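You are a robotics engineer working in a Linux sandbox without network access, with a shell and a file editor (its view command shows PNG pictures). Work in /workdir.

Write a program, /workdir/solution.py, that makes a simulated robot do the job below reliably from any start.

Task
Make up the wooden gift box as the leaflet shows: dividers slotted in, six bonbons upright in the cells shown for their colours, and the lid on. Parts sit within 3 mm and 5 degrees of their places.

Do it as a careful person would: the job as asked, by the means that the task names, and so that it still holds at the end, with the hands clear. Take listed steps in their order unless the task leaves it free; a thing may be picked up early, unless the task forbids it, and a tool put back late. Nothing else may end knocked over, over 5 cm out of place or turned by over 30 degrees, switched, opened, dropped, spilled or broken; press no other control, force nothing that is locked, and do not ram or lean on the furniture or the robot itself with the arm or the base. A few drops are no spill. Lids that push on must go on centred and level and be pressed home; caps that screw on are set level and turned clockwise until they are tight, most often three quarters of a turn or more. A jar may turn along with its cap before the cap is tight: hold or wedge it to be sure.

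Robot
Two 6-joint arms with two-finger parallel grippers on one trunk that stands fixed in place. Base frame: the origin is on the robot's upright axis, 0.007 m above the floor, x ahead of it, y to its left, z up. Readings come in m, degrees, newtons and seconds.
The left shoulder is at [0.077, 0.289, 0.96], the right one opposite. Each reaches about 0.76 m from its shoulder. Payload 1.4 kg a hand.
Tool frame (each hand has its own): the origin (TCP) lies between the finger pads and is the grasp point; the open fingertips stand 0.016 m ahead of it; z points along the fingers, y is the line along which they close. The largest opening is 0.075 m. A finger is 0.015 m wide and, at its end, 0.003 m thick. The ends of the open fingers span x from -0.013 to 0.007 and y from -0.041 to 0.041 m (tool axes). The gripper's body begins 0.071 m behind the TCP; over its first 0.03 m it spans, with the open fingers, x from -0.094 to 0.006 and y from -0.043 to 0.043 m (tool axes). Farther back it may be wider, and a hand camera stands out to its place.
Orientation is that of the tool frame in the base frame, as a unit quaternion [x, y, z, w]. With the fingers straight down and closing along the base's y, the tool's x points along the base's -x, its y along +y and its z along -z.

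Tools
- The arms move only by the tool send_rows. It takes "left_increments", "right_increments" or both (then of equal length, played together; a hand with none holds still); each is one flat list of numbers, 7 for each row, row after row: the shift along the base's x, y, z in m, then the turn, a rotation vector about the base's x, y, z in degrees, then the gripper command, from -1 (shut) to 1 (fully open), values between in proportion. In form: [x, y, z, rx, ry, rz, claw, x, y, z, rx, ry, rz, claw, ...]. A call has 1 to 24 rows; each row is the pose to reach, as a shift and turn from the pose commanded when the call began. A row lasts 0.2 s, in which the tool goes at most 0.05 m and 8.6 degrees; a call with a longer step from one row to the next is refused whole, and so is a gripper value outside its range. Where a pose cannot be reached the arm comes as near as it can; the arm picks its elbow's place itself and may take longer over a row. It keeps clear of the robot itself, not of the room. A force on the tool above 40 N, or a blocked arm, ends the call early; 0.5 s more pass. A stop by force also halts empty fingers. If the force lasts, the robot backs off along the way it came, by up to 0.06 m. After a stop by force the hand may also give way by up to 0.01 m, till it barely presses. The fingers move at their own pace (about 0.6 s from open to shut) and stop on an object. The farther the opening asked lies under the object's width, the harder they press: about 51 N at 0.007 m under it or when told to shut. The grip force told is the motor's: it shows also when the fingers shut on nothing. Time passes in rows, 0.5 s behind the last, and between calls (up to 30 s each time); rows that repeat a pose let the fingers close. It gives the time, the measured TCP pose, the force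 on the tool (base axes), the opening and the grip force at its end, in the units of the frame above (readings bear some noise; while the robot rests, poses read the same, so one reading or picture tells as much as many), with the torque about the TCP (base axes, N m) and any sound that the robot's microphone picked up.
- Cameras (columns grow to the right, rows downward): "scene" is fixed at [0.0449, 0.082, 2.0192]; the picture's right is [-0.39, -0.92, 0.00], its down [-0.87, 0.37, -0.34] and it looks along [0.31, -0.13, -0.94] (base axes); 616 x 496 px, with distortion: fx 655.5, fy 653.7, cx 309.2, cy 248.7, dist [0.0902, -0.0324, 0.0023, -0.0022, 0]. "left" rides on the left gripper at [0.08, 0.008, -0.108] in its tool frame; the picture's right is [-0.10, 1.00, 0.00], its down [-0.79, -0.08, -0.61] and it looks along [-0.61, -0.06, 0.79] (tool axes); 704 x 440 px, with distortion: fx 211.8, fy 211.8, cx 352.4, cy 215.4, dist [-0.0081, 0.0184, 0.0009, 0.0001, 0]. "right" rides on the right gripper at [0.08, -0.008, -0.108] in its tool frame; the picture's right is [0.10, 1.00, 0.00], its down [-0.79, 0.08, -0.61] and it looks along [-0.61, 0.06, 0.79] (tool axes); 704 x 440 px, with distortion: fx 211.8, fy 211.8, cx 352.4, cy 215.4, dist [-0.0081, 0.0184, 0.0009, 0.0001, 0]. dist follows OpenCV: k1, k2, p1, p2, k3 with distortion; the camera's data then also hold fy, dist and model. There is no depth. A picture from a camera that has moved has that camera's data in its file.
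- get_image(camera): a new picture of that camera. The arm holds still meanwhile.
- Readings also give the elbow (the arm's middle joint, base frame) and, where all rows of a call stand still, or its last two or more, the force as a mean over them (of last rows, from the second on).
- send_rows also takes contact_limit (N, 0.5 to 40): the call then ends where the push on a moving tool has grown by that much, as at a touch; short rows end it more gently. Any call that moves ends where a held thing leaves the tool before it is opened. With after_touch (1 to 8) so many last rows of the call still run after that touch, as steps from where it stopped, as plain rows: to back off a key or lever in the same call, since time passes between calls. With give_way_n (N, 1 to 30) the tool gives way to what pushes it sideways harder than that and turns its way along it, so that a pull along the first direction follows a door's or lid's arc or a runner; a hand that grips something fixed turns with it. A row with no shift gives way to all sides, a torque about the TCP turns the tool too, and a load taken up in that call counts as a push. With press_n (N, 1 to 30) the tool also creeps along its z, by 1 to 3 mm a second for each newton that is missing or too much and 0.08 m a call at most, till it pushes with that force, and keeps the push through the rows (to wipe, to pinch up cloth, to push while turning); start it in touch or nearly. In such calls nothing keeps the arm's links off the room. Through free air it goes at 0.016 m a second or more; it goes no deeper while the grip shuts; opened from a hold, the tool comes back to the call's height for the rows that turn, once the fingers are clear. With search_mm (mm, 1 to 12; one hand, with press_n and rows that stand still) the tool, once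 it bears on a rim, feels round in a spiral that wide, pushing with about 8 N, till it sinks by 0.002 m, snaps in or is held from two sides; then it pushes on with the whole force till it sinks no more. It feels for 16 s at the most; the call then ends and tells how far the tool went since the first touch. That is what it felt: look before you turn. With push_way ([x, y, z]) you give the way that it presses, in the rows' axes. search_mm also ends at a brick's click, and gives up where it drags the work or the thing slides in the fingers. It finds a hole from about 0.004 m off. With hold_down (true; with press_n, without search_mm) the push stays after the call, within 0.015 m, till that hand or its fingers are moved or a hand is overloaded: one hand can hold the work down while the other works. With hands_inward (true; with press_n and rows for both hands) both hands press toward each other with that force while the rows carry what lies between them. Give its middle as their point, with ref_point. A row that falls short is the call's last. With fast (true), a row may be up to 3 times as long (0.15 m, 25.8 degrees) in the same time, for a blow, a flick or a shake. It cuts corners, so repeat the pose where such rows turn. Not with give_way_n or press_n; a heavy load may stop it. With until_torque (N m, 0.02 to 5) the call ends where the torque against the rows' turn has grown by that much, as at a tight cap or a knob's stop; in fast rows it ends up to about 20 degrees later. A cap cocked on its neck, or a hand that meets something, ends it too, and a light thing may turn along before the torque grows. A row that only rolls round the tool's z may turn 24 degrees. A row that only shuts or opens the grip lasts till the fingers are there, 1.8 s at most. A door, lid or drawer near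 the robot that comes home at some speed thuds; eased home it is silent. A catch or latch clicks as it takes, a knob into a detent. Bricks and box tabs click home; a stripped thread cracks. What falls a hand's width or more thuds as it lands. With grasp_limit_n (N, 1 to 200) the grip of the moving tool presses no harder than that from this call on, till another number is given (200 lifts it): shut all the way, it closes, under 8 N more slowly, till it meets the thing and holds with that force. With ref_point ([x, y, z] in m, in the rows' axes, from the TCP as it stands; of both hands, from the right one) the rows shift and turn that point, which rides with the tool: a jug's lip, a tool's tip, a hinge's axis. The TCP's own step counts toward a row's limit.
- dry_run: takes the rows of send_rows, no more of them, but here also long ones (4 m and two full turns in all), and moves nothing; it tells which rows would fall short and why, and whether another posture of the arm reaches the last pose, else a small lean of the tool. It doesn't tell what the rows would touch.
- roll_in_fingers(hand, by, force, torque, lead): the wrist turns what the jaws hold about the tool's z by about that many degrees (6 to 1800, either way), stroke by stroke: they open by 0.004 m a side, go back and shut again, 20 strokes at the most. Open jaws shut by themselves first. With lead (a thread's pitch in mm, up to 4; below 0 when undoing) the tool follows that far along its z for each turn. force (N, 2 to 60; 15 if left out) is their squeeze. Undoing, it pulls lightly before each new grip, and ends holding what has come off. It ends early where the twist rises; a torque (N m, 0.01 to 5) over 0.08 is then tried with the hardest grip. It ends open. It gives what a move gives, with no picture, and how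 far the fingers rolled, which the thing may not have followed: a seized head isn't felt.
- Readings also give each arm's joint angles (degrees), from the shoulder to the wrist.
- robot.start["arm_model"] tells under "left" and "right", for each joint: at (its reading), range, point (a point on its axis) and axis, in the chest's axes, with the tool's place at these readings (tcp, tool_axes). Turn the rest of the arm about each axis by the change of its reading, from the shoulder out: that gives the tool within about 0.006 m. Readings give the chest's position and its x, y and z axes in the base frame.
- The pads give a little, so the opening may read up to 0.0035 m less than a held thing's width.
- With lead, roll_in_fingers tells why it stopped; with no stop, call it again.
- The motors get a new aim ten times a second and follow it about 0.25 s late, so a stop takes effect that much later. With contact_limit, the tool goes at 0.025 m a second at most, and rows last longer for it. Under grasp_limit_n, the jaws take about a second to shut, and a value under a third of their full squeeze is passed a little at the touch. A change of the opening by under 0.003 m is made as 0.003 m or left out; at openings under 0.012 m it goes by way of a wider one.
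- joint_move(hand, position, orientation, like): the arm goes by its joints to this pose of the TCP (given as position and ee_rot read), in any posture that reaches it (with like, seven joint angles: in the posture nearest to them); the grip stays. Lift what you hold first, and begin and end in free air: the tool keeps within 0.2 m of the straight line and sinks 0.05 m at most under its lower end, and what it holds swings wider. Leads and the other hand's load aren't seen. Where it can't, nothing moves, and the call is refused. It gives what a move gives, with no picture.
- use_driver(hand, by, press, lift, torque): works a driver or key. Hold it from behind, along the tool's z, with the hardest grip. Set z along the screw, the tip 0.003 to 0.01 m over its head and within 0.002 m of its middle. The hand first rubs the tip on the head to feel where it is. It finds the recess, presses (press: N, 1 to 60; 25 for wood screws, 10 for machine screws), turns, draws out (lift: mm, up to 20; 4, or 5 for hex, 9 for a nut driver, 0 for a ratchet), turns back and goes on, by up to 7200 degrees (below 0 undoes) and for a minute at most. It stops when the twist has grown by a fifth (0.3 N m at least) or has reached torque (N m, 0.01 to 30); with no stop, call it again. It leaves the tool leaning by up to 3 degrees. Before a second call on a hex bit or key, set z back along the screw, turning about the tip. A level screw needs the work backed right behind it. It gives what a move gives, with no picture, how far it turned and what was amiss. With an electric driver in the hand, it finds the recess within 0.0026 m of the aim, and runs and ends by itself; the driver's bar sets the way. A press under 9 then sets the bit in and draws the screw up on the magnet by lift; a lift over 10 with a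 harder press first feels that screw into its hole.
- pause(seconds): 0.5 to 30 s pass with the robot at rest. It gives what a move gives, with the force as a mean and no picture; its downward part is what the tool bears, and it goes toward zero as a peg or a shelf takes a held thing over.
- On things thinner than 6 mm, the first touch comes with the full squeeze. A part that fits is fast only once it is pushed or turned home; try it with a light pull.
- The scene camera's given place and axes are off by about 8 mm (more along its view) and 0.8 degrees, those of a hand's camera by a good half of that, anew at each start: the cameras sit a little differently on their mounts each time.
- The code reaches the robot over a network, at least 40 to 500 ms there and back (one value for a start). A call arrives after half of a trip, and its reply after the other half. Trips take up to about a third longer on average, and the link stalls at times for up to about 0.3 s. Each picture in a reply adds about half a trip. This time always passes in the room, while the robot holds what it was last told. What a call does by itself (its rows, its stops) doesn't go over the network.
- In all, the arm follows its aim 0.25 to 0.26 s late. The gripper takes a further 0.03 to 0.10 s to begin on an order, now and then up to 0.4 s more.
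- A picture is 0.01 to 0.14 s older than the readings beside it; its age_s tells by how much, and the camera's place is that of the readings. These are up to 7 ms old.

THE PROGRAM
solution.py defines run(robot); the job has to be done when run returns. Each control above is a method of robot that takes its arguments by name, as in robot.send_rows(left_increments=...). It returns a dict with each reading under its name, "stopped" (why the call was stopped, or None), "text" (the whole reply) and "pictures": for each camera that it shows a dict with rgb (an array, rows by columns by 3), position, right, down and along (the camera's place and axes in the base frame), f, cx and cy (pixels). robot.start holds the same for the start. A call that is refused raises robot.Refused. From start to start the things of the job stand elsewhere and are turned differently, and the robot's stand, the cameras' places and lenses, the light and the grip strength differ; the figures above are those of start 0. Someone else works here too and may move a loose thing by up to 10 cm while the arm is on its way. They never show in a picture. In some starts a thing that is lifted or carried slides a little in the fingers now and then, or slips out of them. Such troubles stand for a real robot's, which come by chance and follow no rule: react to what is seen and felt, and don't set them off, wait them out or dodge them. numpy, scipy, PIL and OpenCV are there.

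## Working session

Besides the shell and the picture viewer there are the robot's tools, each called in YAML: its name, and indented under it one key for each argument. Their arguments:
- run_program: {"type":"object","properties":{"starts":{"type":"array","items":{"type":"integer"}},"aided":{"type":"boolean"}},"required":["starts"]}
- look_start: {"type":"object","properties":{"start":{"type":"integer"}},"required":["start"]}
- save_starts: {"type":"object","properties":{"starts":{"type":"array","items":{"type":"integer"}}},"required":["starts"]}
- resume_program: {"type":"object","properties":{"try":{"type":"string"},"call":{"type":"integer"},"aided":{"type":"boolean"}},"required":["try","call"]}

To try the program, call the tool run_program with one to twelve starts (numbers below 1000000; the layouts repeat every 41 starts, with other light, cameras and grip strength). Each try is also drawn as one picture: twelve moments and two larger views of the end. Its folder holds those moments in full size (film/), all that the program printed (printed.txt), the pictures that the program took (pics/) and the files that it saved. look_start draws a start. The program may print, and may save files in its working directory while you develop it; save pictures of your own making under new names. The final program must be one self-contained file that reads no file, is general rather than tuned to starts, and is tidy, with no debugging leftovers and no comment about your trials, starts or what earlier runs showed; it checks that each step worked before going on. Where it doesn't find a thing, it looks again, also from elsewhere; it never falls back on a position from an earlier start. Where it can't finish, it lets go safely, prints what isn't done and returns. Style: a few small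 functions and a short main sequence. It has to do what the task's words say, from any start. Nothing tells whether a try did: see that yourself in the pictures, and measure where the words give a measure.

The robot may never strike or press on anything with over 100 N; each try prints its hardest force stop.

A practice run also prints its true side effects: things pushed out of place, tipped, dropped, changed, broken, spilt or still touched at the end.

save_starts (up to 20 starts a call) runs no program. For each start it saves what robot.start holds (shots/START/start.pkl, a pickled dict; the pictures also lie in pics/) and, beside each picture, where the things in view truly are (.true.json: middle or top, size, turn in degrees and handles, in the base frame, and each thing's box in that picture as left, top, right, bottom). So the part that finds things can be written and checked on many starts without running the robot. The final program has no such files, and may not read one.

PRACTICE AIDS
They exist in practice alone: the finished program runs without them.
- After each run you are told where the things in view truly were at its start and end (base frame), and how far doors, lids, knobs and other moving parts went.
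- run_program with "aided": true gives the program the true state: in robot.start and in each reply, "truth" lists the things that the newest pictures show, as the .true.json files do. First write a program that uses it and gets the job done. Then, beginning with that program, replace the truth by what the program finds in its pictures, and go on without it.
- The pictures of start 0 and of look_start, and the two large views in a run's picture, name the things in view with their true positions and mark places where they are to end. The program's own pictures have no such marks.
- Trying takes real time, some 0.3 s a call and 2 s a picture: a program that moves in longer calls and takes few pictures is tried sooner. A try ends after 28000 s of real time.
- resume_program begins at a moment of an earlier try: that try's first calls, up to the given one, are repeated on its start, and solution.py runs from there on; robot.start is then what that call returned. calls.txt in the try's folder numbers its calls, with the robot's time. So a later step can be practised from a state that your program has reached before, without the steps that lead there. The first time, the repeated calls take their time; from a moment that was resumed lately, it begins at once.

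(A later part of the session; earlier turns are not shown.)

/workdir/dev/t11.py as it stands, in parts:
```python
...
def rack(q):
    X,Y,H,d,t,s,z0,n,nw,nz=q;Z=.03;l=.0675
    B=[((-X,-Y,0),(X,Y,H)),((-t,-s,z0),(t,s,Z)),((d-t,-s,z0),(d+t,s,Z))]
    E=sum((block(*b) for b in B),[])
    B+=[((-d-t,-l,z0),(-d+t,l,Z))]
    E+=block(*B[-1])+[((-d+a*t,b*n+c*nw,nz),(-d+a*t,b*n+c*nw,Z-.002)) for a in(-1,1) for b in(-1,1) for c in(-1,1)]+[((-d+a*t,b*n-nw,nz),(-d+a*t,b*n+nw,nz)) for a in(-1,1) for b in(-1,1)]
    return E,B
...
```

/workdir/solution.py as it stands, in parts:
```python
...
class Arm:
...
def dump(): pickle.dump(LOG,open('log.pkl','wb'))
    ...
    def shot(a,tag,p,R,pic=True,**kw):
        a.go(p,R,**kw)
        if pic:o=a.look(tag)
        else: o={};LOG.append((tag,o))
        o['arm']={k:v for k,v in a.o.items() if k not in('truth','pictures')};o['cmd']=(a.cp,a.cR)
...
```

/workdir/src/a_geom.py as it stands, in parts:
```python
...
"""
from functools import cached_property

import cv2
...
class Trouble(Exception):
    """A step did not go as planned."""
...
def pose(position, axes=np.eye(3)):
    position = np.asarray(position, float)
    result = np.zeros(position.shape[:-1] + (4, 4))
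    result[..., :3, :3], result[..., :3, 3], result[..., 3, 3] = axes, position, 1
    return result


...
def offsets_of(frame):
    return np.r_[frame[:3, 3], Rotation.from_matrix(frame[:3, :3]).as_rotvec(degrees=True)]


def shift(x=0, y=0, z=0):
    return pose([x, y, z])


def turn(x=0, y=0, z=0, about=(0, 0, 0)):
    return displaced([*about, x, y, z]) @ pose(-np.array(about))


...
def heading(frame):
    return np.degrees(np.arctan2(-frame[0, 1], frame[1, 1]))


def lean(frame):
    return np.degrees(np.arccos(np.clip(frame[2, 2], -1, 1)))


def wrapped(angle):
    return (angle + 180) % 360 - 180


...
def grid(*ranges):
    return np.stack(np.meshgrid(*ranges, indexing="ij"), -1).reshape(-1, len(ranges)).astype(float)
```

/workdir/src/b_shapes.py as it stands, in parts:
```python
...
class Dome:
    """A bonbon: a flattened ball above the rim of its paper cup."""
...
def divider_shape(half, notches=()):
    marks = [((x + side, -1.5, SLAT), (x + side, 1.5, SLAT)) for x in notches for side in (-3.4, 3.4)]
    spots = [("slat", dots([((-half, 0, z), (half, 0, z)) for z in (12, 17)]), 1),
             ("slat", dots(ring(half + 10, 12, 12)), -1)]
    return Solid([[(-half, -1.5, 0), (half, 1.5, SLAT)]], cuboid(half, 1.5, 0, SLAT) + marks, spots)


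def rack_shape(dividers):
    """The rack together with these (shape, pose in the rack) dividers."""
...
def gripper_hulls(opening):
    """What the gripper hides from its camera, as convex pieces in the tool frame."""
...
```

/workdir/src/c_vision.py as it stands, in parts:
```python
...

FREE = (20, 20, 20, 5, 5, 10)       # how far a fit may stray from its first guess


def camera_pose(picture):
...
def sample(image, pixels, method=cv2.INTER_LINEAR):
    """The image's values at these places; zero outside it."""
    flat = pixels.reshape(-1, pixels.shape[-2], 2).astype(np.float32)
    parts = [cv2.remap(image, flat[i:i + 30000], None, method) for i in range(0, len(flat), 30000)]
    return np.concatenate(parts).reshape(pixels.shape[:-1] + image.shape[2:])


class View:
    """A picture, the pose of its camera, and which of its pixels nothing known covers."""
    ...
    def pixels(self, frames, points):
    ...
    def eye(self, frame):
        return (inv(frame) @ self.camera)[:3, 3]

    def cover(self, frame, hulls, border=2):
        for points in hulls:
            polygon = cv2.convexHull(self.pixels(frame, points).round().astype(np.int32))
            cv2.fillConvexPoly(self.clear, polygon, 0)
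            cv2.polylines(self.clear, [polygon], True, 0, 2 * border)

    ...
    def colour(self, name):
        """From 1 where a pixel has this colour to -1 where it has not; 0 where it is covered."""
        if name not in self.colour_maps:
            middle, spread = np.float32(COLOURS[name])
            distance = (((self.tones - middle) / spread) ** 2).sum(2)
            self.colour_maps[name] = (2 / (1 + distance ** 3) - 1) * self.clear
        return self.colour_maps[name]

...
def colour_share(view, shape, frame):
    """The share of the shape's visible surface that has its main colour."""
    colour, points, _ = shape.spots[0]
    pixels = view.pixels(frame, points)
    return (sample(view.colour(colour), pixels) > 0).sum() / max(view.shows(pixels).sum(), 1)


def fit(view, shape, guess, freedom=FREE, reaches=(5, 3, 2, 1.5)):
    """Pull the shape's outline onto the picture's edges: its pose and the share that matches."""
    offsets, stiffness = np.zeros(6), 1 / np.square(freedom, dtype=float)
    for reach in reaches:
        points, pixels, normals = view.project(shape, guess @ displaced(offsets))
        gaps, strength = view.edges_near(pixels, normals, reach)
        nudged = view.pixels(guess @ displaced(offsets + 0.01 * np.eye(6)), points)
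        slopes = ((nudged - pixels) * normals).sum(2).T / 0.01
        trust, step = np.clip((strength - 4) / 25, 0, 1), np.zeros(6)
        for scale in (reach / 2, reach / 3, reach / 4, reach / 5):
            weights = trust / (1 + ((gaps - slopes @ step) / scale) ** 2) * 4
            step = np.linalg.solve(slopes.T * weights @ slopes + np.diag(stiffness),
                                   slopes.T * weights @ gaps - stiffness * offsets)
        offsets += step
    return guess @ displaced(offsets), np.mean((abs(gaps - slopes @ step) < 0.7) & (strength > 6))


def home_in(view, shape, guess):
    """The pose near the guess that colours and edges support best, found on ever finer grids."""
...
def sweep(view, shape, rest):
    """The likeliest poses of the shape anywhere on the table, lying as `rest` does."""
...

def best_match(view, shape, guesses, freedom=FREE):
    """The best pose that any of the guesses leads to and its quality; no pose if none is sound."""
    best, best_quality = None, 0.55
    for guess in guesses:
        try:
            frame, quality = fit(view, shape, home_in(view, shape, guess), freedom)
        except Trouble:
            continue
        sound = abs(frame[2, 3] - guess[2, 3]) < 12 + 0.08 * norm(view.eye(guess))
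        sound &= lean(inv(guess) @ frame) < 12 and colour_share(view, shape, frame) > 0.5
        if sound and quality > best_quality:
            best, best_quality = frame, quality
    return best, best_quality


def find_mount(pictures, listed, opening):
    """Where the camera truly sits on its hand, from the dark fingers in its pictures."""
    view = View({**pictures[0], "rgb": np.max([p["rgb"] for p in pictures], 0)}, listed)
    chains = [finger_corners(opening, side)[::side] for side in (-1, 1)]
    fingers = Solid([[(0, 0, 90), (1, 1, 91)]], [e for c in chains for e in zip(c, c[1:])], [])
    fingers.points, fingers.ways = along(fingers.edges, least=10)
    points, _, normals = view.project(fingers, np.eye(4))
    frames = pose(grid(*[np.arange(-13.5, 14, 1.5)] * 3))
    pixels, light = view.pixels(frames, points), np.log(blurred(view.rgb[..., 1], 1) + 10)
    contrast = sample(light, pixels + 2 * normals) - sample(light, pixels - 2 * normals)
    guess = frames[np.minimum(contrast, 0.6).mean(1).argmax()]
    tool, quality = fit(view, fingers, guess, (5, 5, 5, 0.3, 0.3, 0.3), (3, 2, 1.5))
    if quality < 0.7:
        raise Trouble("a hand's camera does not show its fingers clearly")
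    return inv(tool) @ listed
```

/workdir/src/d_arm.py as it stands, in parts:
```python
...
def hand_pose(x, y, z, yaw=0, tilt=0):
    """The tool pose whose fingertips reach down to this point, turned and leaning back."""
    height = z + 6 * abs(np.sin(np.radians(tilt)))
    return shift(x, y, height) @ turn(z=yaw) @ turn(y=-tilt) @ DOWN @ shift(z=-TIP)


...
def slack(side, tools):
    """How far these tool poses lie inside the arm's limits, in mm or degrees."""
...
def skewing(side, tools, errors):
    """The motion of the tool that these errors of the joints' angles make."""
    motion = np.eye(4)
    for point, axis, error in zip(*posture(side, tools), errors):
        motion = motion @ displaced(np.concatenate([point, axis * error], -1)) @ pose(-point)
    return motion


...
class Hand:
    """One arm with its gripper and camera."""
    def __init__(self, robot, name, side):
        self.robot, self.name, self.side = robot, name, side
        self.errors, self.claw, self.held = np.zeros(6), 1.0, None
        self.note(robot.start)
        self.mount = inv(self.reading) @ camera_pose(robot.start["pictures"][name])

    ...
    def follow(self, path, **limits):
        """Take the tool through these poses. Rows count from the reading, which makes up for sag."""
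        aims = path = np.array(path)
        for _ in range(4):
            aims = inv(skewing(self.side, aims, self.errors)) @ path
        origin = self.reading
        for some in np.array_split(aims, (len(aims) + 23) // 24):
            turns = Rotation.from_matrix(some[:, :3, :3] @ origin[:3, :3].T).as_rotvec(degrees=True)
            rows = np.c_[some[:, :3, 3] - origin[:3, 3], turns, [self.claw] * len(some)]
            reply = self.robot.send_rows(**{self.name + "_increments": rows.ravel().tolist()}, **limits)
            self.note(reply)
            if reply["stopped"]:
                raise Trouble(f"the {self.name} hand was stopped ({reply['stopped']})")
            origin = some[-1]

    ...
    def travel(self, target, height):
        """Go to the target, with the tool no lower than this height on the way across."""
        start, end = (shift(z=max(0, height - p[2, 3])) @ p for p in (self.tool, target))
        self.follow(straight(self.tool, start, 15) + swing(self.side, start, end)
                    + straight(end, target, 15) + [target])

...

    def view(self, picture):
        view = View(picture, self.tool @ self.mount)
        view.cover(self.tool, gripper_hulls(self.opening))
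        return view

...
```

View /workdir/tmp/a.png

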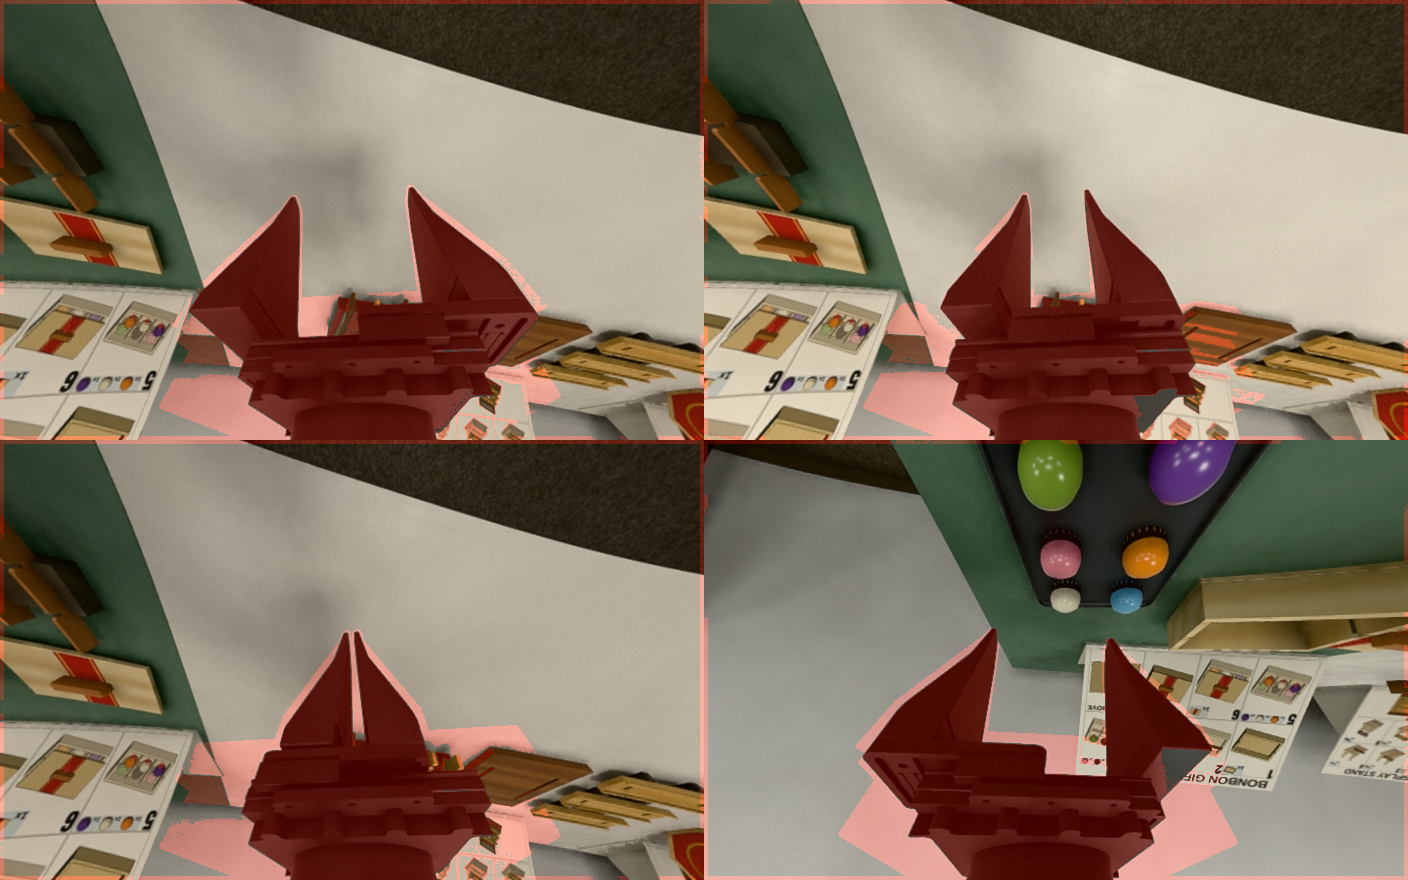

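```bash
cd /workdir && python3 - <<'E'
s=open('src/a_geom.py').read()
s=s.replace("from functools import","from collections import namedtuple\nfrom functools import")
s=s.replace('''def wrapped(angle):''','''def levelled(frame):
    return pose(frame[:3, 3]) @ turn(z=heading(frame))


def wrapped(angle):''')
open('src/a_geom.py','w').write(s)
s=open('src/c_vision.py').read()
old=s[s.index("def best_match"):s.index("def find_mount")]
new='''def best_match(view, shape, guesses, freedom):
    """The best pose that any of the guesses leads to and its quality; no pose if none is sound."""
    best, best_quality = None, 0.55
    for guess, rough in product(guesses, (False, True)):
        with suppress(Trouble):
            frame, quality = fit(view, shape, home_in(view, shape, guess) if rough else guess, freedom)
            sound = abs(frame[2, 3] - guess[2, 3]) < 3 * freedom[2] + 0.02 * norm(view.eye(guess))
            sound &= lean(inv(guess) @ frame) < 4 + 2 * freedom[3]
            if sound and quality > best_quality + 0.02 and colour_share(view, shape, frame) > 0.5:
                best, best_quality = frame, quality
    return best, best_quality


'''
s=s.replace(old,new)
s=s.replace('''FREE = (20, 20, 20, 5, 5, 10)       # how far a fit may stray from its first guess

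''','').replace("freedom=FREE, reaches","freedom, reaches")
s=s.replace('''    """Pull the shape's outline onto the picture's edges: its pose and the share that matches."""''','''    """Pull the shape's outline onto the picture's edges: its pose and the share that matches.

    The freedom tells how far it may be expected to lie from the guess along and about each axis.
    """''')
open('src/c_vision.py','w').write(s)
s=open('src/a_geom.py').read()
s=s.replace("from functools import cached_property\n","from contextlib import suppress\nfrom functools import cached_property\nfrom itertools import product\n")
open('src/a_geom.py','w').write(s)
s=open('src/d_arm.py').read()
s=s.replace("self.errors, self.claw, self.held = np.zeros(6), 1.0, None","self.errors, self.claw = np.zeros(6), 1.0\n        self.held, self.grasp = None, np.eye(4)")
open('src/d_arm.py','w').write(s)
E
cat > src/e_things.py <<'E'
# ------------------------------------------------------------------------------------ things

Hold = namedtuple("Hold", "tool width cost")
Plan = namedtuple("Plan", "hand facing hold seat")


class Thing:
    """A thing of the job: where it was last seen, how to hold it, and its seat in the box."""

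    def __init__(self, name, shape, holds=(), seat=None, insert=None, squeeze=200):
        self.name, self.shape, self.holds, self.seat = name, shape, holds, seat
        self.insert, self.squeeze = insert, squeeze
        self.round = isinstance(shape, Dome)
        self.pose, self.slot, self.done = None, None, False


def holds(place, yaw, width, best_tilt, tilts, cost=0):
    return [Hold(hand_pose(*place, yaw, tilt), width, cost + ((tilt - best_tilt) / 10) ** 2)
            for tilt in tilts]


def strain(hand, tools):
    """A cost that grows as these poses, and the way down to them, near the arm's limits."""
    room = np.minimum(slack(hand.side, tools), slack(hand.side, shift(z=45) @ tools))
    return np.where(room > 0, np.maximum(1 - room / 20, 0) ** 2 * 2, np.inf)


def plans(hands, thing, seats):
    """All ways to take the thing to these seats, each with its costs."""
    facings = [turn(z=angle) for angle in range(0, 360, 15 if thing.round else 180)]
    for hand, hold in product(hands, thing.holds):
        costs = strain(hand, thing.pose @ facings @ hold.tool) + hold.cost
        costs += [abs(heading(thing.pose @ facing @ hold.tool)) / 200 for facing in facings]
        if costs.min() < np.inf:
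            for angle in range(0, 360, 90 if thing.round else 180):
                tools = seats @ turn(z=angle) @ hold.tool
                yield (costs.min() + strain(hand, tools) - slack(hand.side, tools) / 500,
                       Plan(hand, facings[costs.argmin()], hold, turn(z=angle)))


def best_plan(hands, thing, seat):
    cost, plan = min(plans(hands, thing, seat), key=lambda way: way[0], default=(np.inf, None))
    return plan if cost < np.inf else None


def least_costs(hands, thing, seats):
    return np.min([np.full(len(seats), 100.0)] + [cost for cost, _ in plans(hands, thing, seats)], 0)


E
cat > src/f_bench.py <<'E'
# ------------------------------------------------------------------------------ the work place

# Where the left hand looks over the table from (x, y, z, yaw, tilt); the right one mirrors them.
LOOKOUTS = [(320, 300, 930, -30, 5), (400, 200, 890, 25, 15), (440, 60, 890, -15, 20),
            (320, 40, 920, -45, 5), (290, 130, 920, 5, 0)]
PARKED = (300, 420, 930, 0, 5)
RESTING = (20, 20, 3, 0.7, 0.7, 10)
PATCHES = np.arange(150, 800, 5), np.arange(-450, 550, 5)


class Bench:
    """The hands, and what is known of the table and the things on it."""

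    def __init__(self, robot, parts):
        self.hands = [Hand(robot, "left", 1), Hand(robot, "right", -1)]
        self.parts, self.table, self.bare = parts, 740.0, None
        self.box = Thing("box", BOX, [hold for y in (-46.9, 46.9)
                                      for hold in holds((0, y, RIM - 12), 0, 7, 20, range(0, 46, 5))])
        self.rack = Thing("rack", None)
        self.shape_rack()

    def shape_rack(self):
        stocked = [(part.shape, part.slot) for part in self.parts if part.slot is not None]
        if stocked:
            self.rack.shape = rack_shape(stocked)

    def go(self, hand, target):
        """Take the hand to the target above everything on the table, with the other one aside."""
        for other in self.hands:
            if other is not hand and norm((other.tool - station(other, PARKED))[:3, 3]) > 40:
                other.travel(station(other, PARKED), self.table + 110)
        hand.travel(target, self.table + (90 if hand.held is self.box else 76))

    def find(self, view, thing):
        """Note where the view shows the thing; tells whether it does."""
        if thing.slot is not None:
            if not self.find(view, self.rack):
                return False
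            slot = self.rack.pose @ thing.slot
            frame = fit(view, thing.shape, slot, (2, 0.3, 0.1, 0.5, 0.1, 0.3), (3, 2, 1.5))[0]
        else:
            guesses = [] if thing.pose is None else [levelled(thing.pose)]
            frame, quality = best_match(view, thing.shape, guesses, RESTING)
            if quality < 0.7:
                guesses += sweep(view, thing.shape, shift(z=self.table))
                frame, quality = best_match(view, thing.shape, guesses, RESTING)
            if frame is None:
                return False
        if thing.pose is not None and thing is not self.rack:
            turned = heading(inv(frame) @ thing.pose)
            frame = frame @ turn(z=turned if thing.round else 180 * round(turned / 180))
        thing.pose = frame
        return True


def station(hand, values):
    return hand_pose(*np.multiply(values, [1, hand.side, 1, hand.side, 1]))


def calibrate(bench, sightings):
    """Find the joints' errors that make all views agree, with things level and on one table."""
    hands, things, readings, seen = map(np.array, zip(*sightings))
    flat = np.array([not thing.round for thing in things])

    def places(errors):
        frames = readings @ seen
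        for hand, own in zip(bench.hands, errors.reshape(2, 6)):
            mine = hands == hand
            frames[mine] = skewing(hand.side, readings, own)[mine] @ frames[mine]
        return frames

    def misfit(errors):
        frames = places(errors)
        apart = [frames[things == thing, :3, 3] - np.median(frames[things == thing, :3, 3], 0)
                 for thing in dict.fromkeys(things)]
        return np.r_[np.vstack(apart).ravel() / 2.5, np.degrees(frames[flat, :2, 2]).ravel() / 0.7,
                     (frames[flat, 2, 3] - np.median(frames[flat, 2, 3])) / 2,
                     errors / np.tile([1, 1.5, 1.5, 3, 3, 3], 2)]

    errors = least_squares(misfit, np.zeros(12), loss="soft_l1").x
    for hand, own in zip(bench.hands, errors.reshape(2, 6)):
        hand.errors = own
    frames = places(errors)
    bench.table = np.median(frames[flat, 2, 3])
    for thing in dict.fromkeys(things):
        own = frames[things == thing]
        thing.pose = levelled(min(own, key=lambda frame: norm(own - frame, axis=(1, 2)).sum()))


def survey(bench):
    """Look over the table with both hands: find the things, the bare top and the arms' errors."""
    shots, sightings = [], []
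    for hand in bench.hands:
        for lookout in LOOKOUTS:
            bench.go(hand, station(hand, lookout))
            shots.append((hand, hand.reading, hand.look().picture))
        hand.mount = find_mount([shot[2] for shot in shots if shot[0] is hand], hand.mount, hand.opening)
    loose = [bench.box, bench.rack] + [p for p in bench.parts if p.slot is None and not p.done]
    for hand, reading, picture in shots:
        view = hand.view(picture, reading)
        for thing in loose:
            freedom = (20, 20, 12, 0.1, 0.1, 0.1) if thing.round else (20, 20, 12, 4, 4, 10)
            frame, quality = best_match(view, thing.shape, sweep(view, thing.shape, shift(z=bench.table)), freedom)
            if quality > (0.85 if thing.round else 0.75):
                sightings.append((hand, thing, reading, hand.mount @ inv(view.camera) @ frame))
    if not any(sighting[1] is bench.box for sighting in sightings):
        raise Trouble("the box is nowhere to be seen")
    calibrate(bench, sightings)
    patches = grid(*PATCHES, [bench.table]).reshape(len(PATCHES[0]), -1, 3)
    views = [hand.view(picture, reading) for hand, reading, picture in shots]
    bench.bare = np.any([sample(v.colour("table"), v.pixels(np.eye(4), patches)) > 0.3 for v in views], 0)


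E
python3 - <<'E'
s=open('/workdir/src/d_arm.py').read()
old=s[s.index("    def view(self, picture):"):]
new='''    def view(self, picture, reading):
        tool = skewing(self.side, reading, self.errors) @ reading
        view = View(picture, tool @ self.mount)
        view.cover(tool, gripper_hulls(self.opening))
        return view

    def look(self):
        return self.view(self.robot.get_image(camera=self.name)["pictures"][self.name], self.reading)


'''
open('/workdir/src/d_arm.py','w').write(s.replace(old,new))
E
cat > dev/tail.py <<'E'


# ---- development only
import pickle as _pk, traceback as _tb, time as _time
np.set_printoptions(precision=1, suppress=True, linewidth=200)
class _Rec:
    def __init__(s, r): s.r = r; s.start = r.start; s.Refused = r.Refused; s.log = []; s.n = 0; s.truth = {}; s.t = 0
    def _do(s, name, kw):
        o = getattr(s.r, name)(**kw); s.n += 1
        c = dict(o)
        if c.get('pictures'): c['pictures'] = {k: {a: b for a, b in p.items() if a != 'rgb'} for k, p in c['pictures'].items()}
        s.log.append((name, kw, c)); s.t = o.get('t', s.t)
        if name == 'get_image': s.truth = o.get('truth', [])
        else:
            s.last = o; t = o['text']
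            if o['stopped'] or 'reach' in t or 'sound' in t or 'heard' in t or 'thud' in t or 'click' in t: print('   #%d TEXT' % s.n, [l for l in t.split('\n') if not l.startswith(('left_', 'right_', 'chest', 't:'))])
        return o
    def send_rows(s, **kw): return s._do('send_rows', kw)
    def get_image(s, **kw): return s._do('get_image', kw)
    def pause(s, **kw): return s._do('pause', kw)
_run = run
def run(robot):
    global REC
    REC = _Rec(robot); t0 = _time.process_time()
    try: _run(REC)
    except Exception: print(_tb.format_exc())
    print('END calls', REC.n, 'pics', sum(l[0] == 'get_image' for l in REC.log), 't', REC.t, 'cpu %.0f' % (_time.process_time() - t0))
    if not hasattr(robot, 'replay'): _pk.dump((robot.start, REC.log), open('log.pkl', 'wb'))
E
cat > dev/x4.py <<'E'
def run(robot):
    parts=[]
    for i,(h,n) in enumerate(((LONG,(-22.2,22.2)),(SHORT,()),(SHORT,()))):
        parts.append(Thing('div%d'%i,divider_shape(h,n)));parts[-1].slot=RACK_SLOTS[i]
    parts+=[Thing(c+' bonbon',Dome(c)) for c in 'brown green orange pink purple white'.split()]+[Thing('lid',LID)]
    b=Bench(robot,parts);survey(b)
    for t in parts+[b.box,b.rack]: print(t.name,None if t.pose is None else offsets_of(t.pose))
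    print(b.table,[h.errors for h in b.hands])
    cv2.imwrite('bare.png',np.uint8(b.bare)*255)
E
cat src/*.py dev/x4.py dev/tail.py > solution.py; python3 -c "import solution"
```

```text
(no output)
```

run_program:
  starts: [0,11,16,21,34,35]
  aided: true

```text
start 0: the program ran to its end; ended at 0 s after 1 calls; force stops 0; side effects: none; picture: runs/008_start0/film.png
truly, at the start (base frame, m): wooden gift box middle [0.464, -0.067, 0.753], turned 153.0 degrees; long divider middle [0.394, 0.139, 0.754], turned -24.0 degrees; short divider middle [0.378, 0.102, 0.754], turned -24.0 degrees; short divider middle [0.361, 0.066, 0.754], turned -24.0 degrees; brown bonbon middle [0.396, -0.198, 0.75], turned 80.0 degrees; purple bonbon middle [0.454, -0.208, 0.75], turned 80.0 degrees; green bonbon middle [0.444, -0.265, 0.75], turned 80.0 degrees; orange bonbon middle [0.511, -0.218, 0.75], turned 80.0 degrees; pink bonbon middle [0.501, -0.275, 0.75], turned 80.0 degrees; white bonbon middle [0.558, -0.285, 0.75], turned 80.0 degrees; gift box lid middle [0.656, 0.077, 0.747], turned -96.0 degrees; yellow bonbon middle [0.387, -0.256, 0.75], turned 80.0 degrees; slat rack middle [0.378, 0.102, 0.742], turned -114.0 degrees; bonbon dish middle [0.477, -0.242, 0.737], turned -100.0 degrees; blue bonbon middle [0.568, -0.228, 0.75], turned 80.0 degrees
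truly, at the end (base frame, m): wooden gift box middle [0.464, -0.067, 0.753], turned 153.0 degrees; long divider middle [0.394, 0.139, 0.754], turned -24.0 degrees; short divider middle [0.378, 0.102, 0.754], turned -24.0 degrees; short divider middle [0.361, 0.066, 0.754], turned -24.0 degrees; brown bonbon middle [0.396, -0.198, 0.75], turned 80.0 degrees; purple bonbon middle [0.454, -0.208, 0.75], turned 80.0 degrees; green bonbon middle [0.444, -0.265, 0.75], turned 80.0 degrees; orange bonbon middle [0.511, -0.218, 0.75], turned 80.0 degrees; pink bonbon middle [0.501, -0.275, 0.75], turned 80.0 degrees; white bonbon middle [0.558, -0.285, 0.75], turned 80.0 degrees; gift box lid middle [0.656, 0.077, 0.747], turned -96.0 degrees; yellow bonbon middle [0.387, -0.256, 0.75], turned 80.0 degrees; slat rack middle [0.378, 0.102, 0.742], turned -114.0 degrees; bonbon dish middle [0.477, -0.242, 0.737], turned -100.0 degrees; blue bonbon middle [0.568, -0.228, 0.75], turned 80.0 degrees
Traceback (most recent call last):
  File "solution.py", line 791, in run
    try: _run(REC)
         ~~~~^^^^^
  File "solution.py", line 763, in run
    b=Bench(robot,parts);survey(b)
                         ~~~~~~^^^
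  File "solution.py", line 739, in survey
    bench.go(hand, station(hand, lookout))
    ~~~~~~~~^^^^^^^^^^^^^^^^^^^^^^^^^^^^^^
  File "solution.py", line 675, in go
    other.travel(station(other, PARKED), self.table + 110)
    ~~~~~~~~~~~~^^^^^^^^^^^^^^^^^^^^^^^^^^^^^^^^^^^^^^^^^^
  File "solution.py", line 579, in travel
    self.follow(straight(self.tool, start, 15) + swing(self.side, start, end)
    ~~~~~~~~~~~^^^^^^^^^^^^^^^^^^^^^^^^^^^^^^^^^^^^^^^^^^^^^^^^^^^^^^^^^^^^^^
  File "solution.py", line 559, in follow
    reply = self.robot.send_rows(**{self.name + "_increments": rows.ravel().tolist()}, **limits)
  File "solution.py", line 784, in send_rows
    def send_rows(s, **kw): return s._do('send_rows', kw)
                                   ~~~~~^^^^^^^^^^^^^^^^^
  File "solution.py", line 775, in _do
    o = getattr(s.r, name)(**kw); s.n += 1
Refused: -2.287346413970681 is not a number from -1.5 to 1.5

END calls 0 pics 0 t 0 cpu 0

start 11: the program ran to its end; ended at 0 s after 1 calls; force stops 0; side effects: none; picture: runs/008_start11/film.png
truly, at the start (base frame, m): wooden gift box middle [0.669, -0.022, 0.752], turned 8.0 degrees; long divider middle [0.547, 0.15, 0.753], turned -28.0 degrees; short divider middle [0.528, 0.115, 0.753], turned -28.0 degrees; short divider middle [0.51, 0.079, 0.753], turned -28.0 degrees; brown bonbon middle [0.403, -0.236, 0.749], turned 96.0 degrees; purple bonbon middle [0.461, -0.23, 0.749], turned 96.0 degrees; green bonbon middle [0.467, -0.288, 0.749], turned 96.0 degrees; orange bonbon middle [0.519, -0.224, 0.749], turned 96.0 degrees; pink bonbon middle [0.525, -0.281, 0.749], turned 96.0 degrees; white bonbon middle [0.583, -0.275, 0.749], turned 96.0 degrees; gift box lid middle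 [0.493, -0.068, 0.746], turned -102.0 degrees; yellow bonbon middle [0.41, -0.294, 0.749], turned 96.0 degrees; bonbon dish middle [0.493, -0.256, 0.736], turned -84.0 degrees; blue bonbon middle [0.576, -0.217, 0.749], turned 96.0 degrees; slat rack middle [0.528, 0.115, 0.741], turned -118.0 degrees
truly, at the end (base frame, m): wooden gift box middle [0.669, -0.022, 0.752], turned 8.0 degrees; long divider middle [0.547, 0.15, 0.753], turned -28.0 degrees; short divider middle [0.528, 0.115, 0.753], turned -28.0 degrees; short divider middle [0.51, 0.079, 0.753], turned -28.0 degrees; brown bonbon middle [0.403, -0.236, 0.749], turned 96.0 degrees; purple bonbon middle [0.461, -0.23, 0.749], turned 96.0 degrees; green bonbon middle [0.467, -0.288, 0.749], turned 96.0 degrees; orange bonbon middle [0.519, -0.224, 0.749], turned 96.0 degrees; pink bonbon middle [0.525, -0.281, 0.749], turned 96.0 degrees; white bonbon middle [0.583, -0.275, 0.749], turned 96.0 degrees; gift box lid middle [0.493, -0.068, 0.746], turned -102.0 degrees; yellow bonbon middle [0.41, -0.294, 0.749], turned 96.0 degrees; bonbon dish middle [0.493, -0.256, 0.736], turned -84.0 degrees; blue bonbon middle [0.576, -0.217, 0.749], turned 96.0 degrees; slat rack middle [0.528, 0.115, 0.741], turned -118.0 degrees
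Traceback (most recent call last):
  File "solution.py", line 791, in run
    try: _run(REC)
         ~~~~^^^^^
  File "solution.py", line 763, in run
    b=Bench(robot,parts);survey(b)
                         ~~~~~~^^^
  File "solution.py", line 739, in survey
    bench.go(hand, station(hand, lookout))
    ~~~~~~~~^^^^^^^^^^^^^^^^^^^^^^^^^^^^^^
  File "solution.py", line 675, in go
    other.travel(station(other, PARKED), self.table + 110)
    ~~~~~~~~~~~~^^^^^^^^^^^^^^^^^^^^^^^^^^^^^^^^^^^^^^^^^^
  File "solution.py", line 579, in travel
    self.follow(straight(self.tool, start, 15) + swing(self.side, start, end)
    ~~~~~~~~~~~^^^^^^^^^^^^^^^^^^^^^^^^^^^^^^^^^^^^^^^^^^^^^^^^^^^^^^^^^^^^^^
  File "solution.py", line 559, in follow
    reply = self.robot.send_rows(**{self.name + "_increments": rows.ravel().tolist()}, **limits)
  File "solution.py", line 784, in send_rows
    def send_rows(s, **kw): return s._do('send_rows', kw)
                                   ~~~~~^^^^^^^^^^^^^^^^^
  File "solution.py", line 775, in _do
    o = getattr(s.r, name)(**kw); s.n += 1
Refused: -6.3941192690519415 is not a number from -1.5 to 1.5

END calls 0 pics 0 t 0 cpu 0

start 16: the program ran to its end; ended at 0 s after 1 calls; force stops 0; side effects: none; picture: runs/008_start16/film.png
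truly, at the start (base frame, m): wooden gift box middle [0.322, 0.149, 0.75], turned -138.0 degrees; long divider middle [0.228, 0.348, 0.751], turned 16.0 degrees; short divider middle [0.239, 0.31, 0.751], turned 16.0 degrees; short divider middle [0.25, 0.271, 0.751], turned 16.0 degrees; brown bonbon middle [0.311, -0.007, 0.746], turned 98.0 degrees; purple bonbon middle [0.368, 0.0, 0.746], turned 98.0 degrees; green bonbon middle [0.376, -0.057, 0.746], turned 98.0 degrees; orange bonbon middle [0.426, 0.008, 0.746], turned 98.0 degrees; pink bonbon middle [0.433, -0.05, 0.746], turned 98.0 degrees; white bonbon middle [0.491, -0.042, 0.746], turned 98.0 degrees; gift box lid middle [0.485, 0.334, 0.744], turned -104.0 degrees; slat rack middle [0.239, 0.31, 0.739], turned -74.0 degrees; yellow bonbon middle [0.318, -0.065, 0.746], turned 98.0 degrees; blue bonbon middle [0.483, 0.016, 0.746], turned 98.0 degrees; bonbon dish middle [0.401, -0.025, 0.734], turned -82.0 degrees; gift box leaflet middle [0.704, 0.177, 0.863], turned -86.0 degrees
truly, at the end (base frame, m): wooden gift box middle [0.322, 0.149, 0.75], turned -138.0 degrees; long divider middle [0.228, 0.348, 0.751], turned 16.0 degrees; short divider middle [0.239, 0.31, 0.751], turned 16.0 degrees; short divider middle [0.25, 0.271, 0.751], turned 16.0 degrees; brown bonbon middle [0.311, -0.007, 0.746], turned 98.0 degrees; purple bonbon middle [0.368, 0.0, 0.746], turned 98.0 degrees; green bonbon middle [0.376, -0.057, 0.746], turned 98.0 degrees; orange bonbon middle [0.426, 0.008, 0.746], turned 98.0 degrees; pink bonbon middle [0.433, -0.05, 0.746], turned 98.0 degrees; white bonbon middle [0.491, -0.042, 0.746], turned 98.0 degrees; gift box lid middle [0.485, 0.334, 0.744], turned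 -104.0 degrees; slat rack middle [0.239, 0.31, 0.739], turned -74.0 degrees; yellow bonbon middle [0.318, -0.065, 0.746], turned 98.0 degrees; blue bonbon middle [0.483, 0.016, 0.746], turned 98.0 degrees; bonbon dish middle [0.401, -0.025, 0.734], turned -82.0 degrees; gift box leaflet middle [0.704, 0.177, 0.863], turned -86.0 degrees
Traceback (most recent call last):
  File "solution.py", line 791, in run
    try: _run(REC)
         ~~~~^^^^^
  File "solution.py", line 763, in run
    b=Bench(robot,parts);survey(b)
                         ~~~~~~^^^
  File "solution.py", line 739, in survey
    bench.go(hand, station(hand, lookout))
    ~~~~~~~~^^^^^^^^^^^^^^^^^^^^^^^^^^^^^^
  File "solution.py", line 676, in go
    hand.travel(target, self.table + (90 if hand.held is self.box else 76))
    ~~~~~~~~~~~^^^^^^^^^^^^^^^^^^^^^^^^^^^^^^^^^^^^^^^^^^^^^^^^^^^^^^^^^^^^
  File "solution.py", line 579, in travel
    self.follow(straight(self.tool, start, 15) + swing(self.side, start, end)
    ~~~~~~~~~~~^^^^^^^^^^^^^^^^^^^^^^^^^^^^^^^^^^^^^^^^^^^^^^^^^^^^^^^^^^^^^^
  File "solution.py", line 559, in follow
    reply = self.robot.send_rows(**{self.name + "_increments": rows.ravel().tolist()}, **limits)
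  File "solution.py", line 784, in send_rows
    def send_rows(s, **kw): return s._do('send_rows', kw)
                                   ~~~~~^^^^^^^^^^^^^^^^^
  File "solution.py", line 775, in _do
    o = getattr(s.r, name)(**kw); s.n += 1
Refused: 1.5648934455950325 is not a number from -1.5 to 1.5

END calls 0 pics 0 t 0 cpu 0

start 21: the program ran to its end; ended at 0 s after 1 calls; force stops 0; side effects: none; picture: runs/008_start21/film.png
truly, at the start (base frame, m): wooden gift box middle [0.372, 0.094, 0.768], turned 37.0 degrees; long divider middle [0.317, 0.327, 0.769], turned 3.0 degrees; short divider middle [0.319, 0.287, 0.769], turned 3.0 degrees; short divider middle [0.322, 0.247, 0.769], turned 3.0 degrees; brown bonbon middle [0.235, -0.054, 0.764], turned 90.0 degrees; purple bonbon middle [0.293, -0.055, 0.764], turned 90.0 degrees; green bonbon middle [0.292, -0.113, 0.764], turned 90.0 degrees; orange bonbon middle [0.351, -0.055, 0.764], turned 90.0 degrees; pink bonbon middle [0.35, -0.113, 0.764], turned 90.0 degrees; white bonbon middle [0.408, -0.113, 0.764], turned 90.0 degrees; gift box lid middle [0.5, 0.276, 0.762], turned -90.0 degrees; bonbon dish middle [0.322, -0.084, 0.752], turned -90.0 degrees; yellow bonbon middle [0.234, -0.112, 0.764], turned 90.0 degrees; blue bonbon middle [0.409, -0.055, 0.764], turned 90.0 degrees; slat rack middle [0.319, 0.287, 0.757], turned -87.0 degrees; gift box leaflet middle [0.696, 0.056, 0.88], turned -83.0 degrees
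truly, at the end (base frame, m): wooden gift box middle [0.372, 0.094, 0.768], turned 37.0 degrees; long divider middle [0.317, 0.327, 0.769], turned 3.0 degrees; short divider middle [0.319, 0.287, 0.769], turned 3.0 degrees; short divider middle [0.322, 0.247, 0.769], turned 3.0 degrees; brown bonbon middle [0.235, -0.054, 0.764], turned 90.0 degrees; purple bonbon middle [0.293, -0.055, 0.764], turned 90.0 degrees; green bonbon middle [0.292, -0.113, 0.764], turned 90.0 degrees; orange bonbon middle [0.351, -0.055, 0.764], turned 90.0 degrees; pink bonbon middle [0.35, -0.113, 0.764], turned 90.0 degrees; white bonbon middle [0.408, -0.113, 0.764], turned 90.0 degrees; gift box lid middle [0.5, 0.276, 0.762], turned -90.0 degrees; bonbon dish middle [0.322, -0.084, 0.752], turned -90.0 degrees; yellow bonbon middle [0.234, -0.112, 0.764], turned 90.0 degrees; blue bonbon middle [0.409, -0.055, 0.764], turned 90.0 degrees; slat rack middle [0.319, 0.287, 0.757], turned -87.0 degrees; gift box leaflet middle [0.696, 0.056, 0.88], turned -83.0 degrees
Traceback (most recent call last):
  File "solution.py", line 791, in run
    try: _run(REC)
         ~~~~^^^^^
  File "solution.py", line 763, in run
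    b=Bench(robot,parts);survey(b)
                         ~~~~~~^^^
  File "solution.py", line 739, in survey
    bench.go(hand, station(hand, lookout))
    ~~~~~~~~^^^^^^^^^^^^^^^^^^^^^^^^^^^^^^
  File "solution.py", line 675, in go
    other.travel(station(other, PARKED), self.table + 110)
    ~~~~~~~~~~~~^^^^^^^^^^^^^^^^^^^^^^^^^^^^^^^^^^^^^^^^^^
  File "solution.py", line 579, in travel
    self.follow(straight(self.tool, start, 15) + swing(self.side, start, end)
    ~~~~~~~~~~~^^^^^^^^^^^^^^^^^^^^^^^^^^^^^^^^^^^^^^^^^^^^^^^^^^^^^^^^^^^^^^
  File "solution.py", line 559, in follow
    reply = self.robot.send_rows(**{self.name + "_increments": rows.ravel().tolist()}, **limits)
  File "solution.py", line 784, in send_rows
    def send_rows(s, **kw): return s._do('send_rows', kw)
                                   ~~~~~^^^^^^^^^^^^^^^^^
  File "solution.py", line 775, in _do
    o = getattr(s.r, name)(**kw); s.n += 1
Refused: -4.100539962662751 is not a number from -1.5 to 1.5

END calls 0 pics 0 t 0 cpu 0

start 34: the program ran to its end; ended at 0 s after 1 calls; force stops 0; side effects: none; picture: runs/008_start34/film.png
truly, at the start (base frame, m): wooden gift box middle [0.471, 0.181, 0.768], turned 121.0 degrees; long divider middle [0.334, 0.417, 0.769], turned 36.0 degrees; short divider middle [0.357, 0.385, 0.769], turned 36.0 degrees; short divider middle [0.38, 0.352, 0.769], turned 36.0 degrees; brown bonbon middle [0.361, 0.01, 0.765], turned 91.0 degrees; purple bonbon middle [0.419, 0.01, 0.765], turned 91.0 degrees; green bonbon middle [0.419, -0.048, 0.765], turned 91.0 degrees; orange bonbon middle [0.477, 0.011, 0.765], turned 91.0 degrees; pink bonbon middle [0.477, -0.047, 0.765], turned 91.0 degrees; white bonbon middle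 [0.535, -0.046, 0.765], turned 91.0 degrees; gift box lid middle [0.495, 0.461, 0.763], turned -67.0 degrees; slat rack middle [0.357, 0.385, 0.757], turned -54.0 degrees; yellow bonbon middle [0.361, -0.048, 0.765], turned 91.0 degrees
truly, at the end (base frame, m): wooden gift box middle [0.471, 0.181, 0.768], turned 121.0 degrees; long divider middle [0.334, 0.417, 0.769], turned 36.0 degrees; short divider middle [0.357, 0.385, 0.769], turned 36.0 degrees; short divider middle [0.38, 0.352, 0.769], turned 36.0 degrees; brown bonbon middle [0.361, 0.01, 0.765], turned 91.0 degrees; purple bonbon middle [0.419, 0.01, 0.765], turned 91.0 degrees; green bonbon middle [0.419, -0.048, 0.765], turned 91.0 degrees; orange bonbon middle [0.477, 0.011, 0.765], turned 91.0 degrees; pink bonbon middle [0.477, -0.047, 0.765], turned 91.0 degrees; white bonbon middle [0.535, -0.046, 0.765], turned 91.0 degrees; gift box lid middle [0.495, 0.461, 0.763], turned -67.0 degrees; slat rack middle [0.357, 0.385, 0.757], turned -54.0 degrees; yellow bonbon middle [0.361, -0.048, 0.765], turned 91.0 degrees
Traceback (most recent call last):
  File "solution.py", line 791, in run
    try: _run(REC)
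         ~~~~^^^^^
  File "solution.py", line 763, in run
    b=Bench(robot,parts);survey(b)
                         ~~~~~~^^^
  File "solution.py", line 739, in survey
    bench.go(hand, station(hand, lookout))
    ~~~~~~~~^^^^^^^^^^^^^^^^^^^^^^^^^^^^^^
  File "solution.py", line 675, in go
    other.travel(station(other, PARKED), self.table + 110)
    ~~~~~~~~~~~~^^^^^^^^^^^^^^^^^^^^^^^^^^^^^^^^^^^^^^^^^^
  File "solution.py", line 579, in travel
    self.follow(straight(self.tool, start, 15) + swing(self.side, start, end)
    ~~~~~~~~~~~^^^^^^^^^^^^^^^^^^^^^^^^^^^^^^^^^^^^^^^^^^^^^^^^^^^^^^^^^^^^^^
  File "solution.py", line 559, in follow
    reply = self.robot.send_rows(**{self.name + "_increments": rows.ravel().tolist()}, **limits)
  File "solution.py", line 784, in send_rows
    def send_rows(s, **kw): return s._do('send_rows', kw)
                                   ~~~~~^^^^^^^^^^^^^^^^^
  File "solution.py", line 775, in _do
    o = getattr(s.r, name)(**kw); s.n += 1
Refused: -1.6486229709906297 is not a number from -1.5 to 1.5

END calls 0 pics 0 t 0 cpu 0

start 35: the program ran to its end; ended at 0 s after 1 calls; force stops 0; side effects: none; picture: runs/008_start35/film.png
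truly, at the start (base frame, m): wooden gift box middle [0.348, -0.023, 0.757], turned -166.0 degrees; long divider middle [0.46, 0.277, 0.758], turned 16.0 degrees; short divider middle [0.471, 0.238, 0.758], turned 16.0 degrees; short divider middle [0.482, 0.2, 0.758], turned 16.0 degrees; brown bonbon middle [0.444, -0.151, 0.754], turned 95.0 degrees; purple bonbon middle [0.502, -0.146, 0.754], turned 95.0 degrees; green bonbon middle [0.507, -0.203, 0.754], turned 95.0 degrees; orange bonbon middle [0.559, -0.14, 0.754], turned 95.0 degrees; pink bonbon middle [0.565, -0.198, 0.754], turned 95.0 degrees; white bonbon middle [0.622, -0.193, 0.754], turned 95.0 degrees; gift box lid middle [0.539, 0.081, 0.752], turned -154.0 degrees; slat rack middle [0.471, 0.238, 0.746], turned -74.0 degrees; yellow bonbon middle [0.449, -0.209, 0.754], turned 95.0 degrees; bonbon dish middle [0.533, -0.172, 0.741], turned -85.0 degrees; blue bonbon middle [0.617, -0.135, 0.754], turned 95.0 degrees
truly, at the end (base frame, m): wooden gift box middle [0.348, -0.023, 0.757], turned -166.0 degrees; long divider middle [0.46, 0.277, 0.758], turned 16.0 degrees; short divider middle [0.471, 0.238, 0.758], turned 16.0 degrees; short divider middle [0.482, 0.2, 0.758], turned 16.0 degrees; brown bonbon middle [0.444, -0.151, 0.754], turned 95.0 degrees; purple bonbon middle [0.502, -0.146, 0.754], turned 95.0 degrees; green bonbon middle [0.507, -0.203, 0.754], turned 95.0 degrees; orange bonbon middle [0.559, -0.14, 0.754], turned 95.0 degrees; pink bonbon middle [0.565, -0.198, 0.754], turned 95.0 degrees; white bonbon middle [0.622, -0.193, 0.754], turned 95.0 degrees; gift box lid middle [0.539, 0.081, 0.752], turned -154.0 degrees; slat rack middle [0.471, 0.238, 0.746],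 turned -74.0 degrees; yellow bonbon middle [0.449, -0.209, 0.754], turned 95.0 degrees; bonbon dish middle [0.533, -0.172, 0.741], turned -85.0 degrees; blue bonbon middle [0.617, -0.135, 0.754], turned 95.0 degrees
Traceback (most recent call last):
  File "solution.py", line 791, in run
    try: _run(REC)
         ~~~~^^^^^
  File "solution.py", line 763, in run
    b=Bench(robot,parts);survey(b)
                         ~~~~~~^^^
  File "solution.py", line 739, in survey
    bench.go(hand, station(hand, lookout))
    ~~~~~~~~^^^^^^^^^^^^^^^^^^^^^^^^^^^^^^
  File "solution.py", line 675, in go
    other.travel(station(other, PARKED), self.table + 110)
    ~~~~~~~~~~~~^^^^^^^^^^^^^^^^^^^^^^^^^^^^^^^^^^^^^^^^^^
  File "solution.py", line 579, in travel
    self.follow(straight(self.tool, start, 15) + swing(self.side, start, end)
    ~~~~~~~~~~~^^^^^^^^^^^^^^^^^^^^^^^^^^^^^^^^^^^^^^^^^^^^^^^^^^^^^^^^^^^^^^
  File "solution.py", line 559, in follow
    reply = self.robot.send_rows(**{self.name + "_increments": rows.ravel().tolist()}, **limits)
  File "solution.py", line 784, in send_rows
    def send_rows(s, **kw): return s._do('send_rows', kw)
                                   ~~~~~^^^^^^^^^^^^^^^^^
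  File "solution.py", line 775, in _do
    o = getattr(s.r, name)(**kw); s.n += 1
Refused: 3.5105033946587128 is not a number from -1.5 to 1.5

END calls 0 pics 0 t 0 cpu 0
```

```bash
cd /workdir && sed -i 's|rows = np.c_\[some\[:, :3, 3\] - origin\[:3, 3\], turns|rows = np.c_[(some - origin)[:, :3, 3] / 1000, turns|' src/d_arm.py && python3 - <<'E'
s=open('dev/tail.py').read()
s=s.replace("class _Rec:","""_print = print; _out = []
def print(*a):
    _out.append(' '.join(str(x) for x in a))
    if hasattr(REC.r, 'replay'): _print(_out[-1])
    else: open('out.txt', 'a').write(_out[-1] + '\\n')
class _Rec:""")
s=s.replace("    if not hasattr(robot, 'replay'):","    _print('\\n'.join(l[-160:] for l in _out if l[:1] != ' ')[-700:])\n    if not hasattr(robot, 'replay'):")
open('dev/tail.py','w').write(s)
E
rm -rf runs/008*; cat src/*.py dev/x4.py dev/tail.py > solution.py; python3 -c "import solution"
```

```text
(no output)
```

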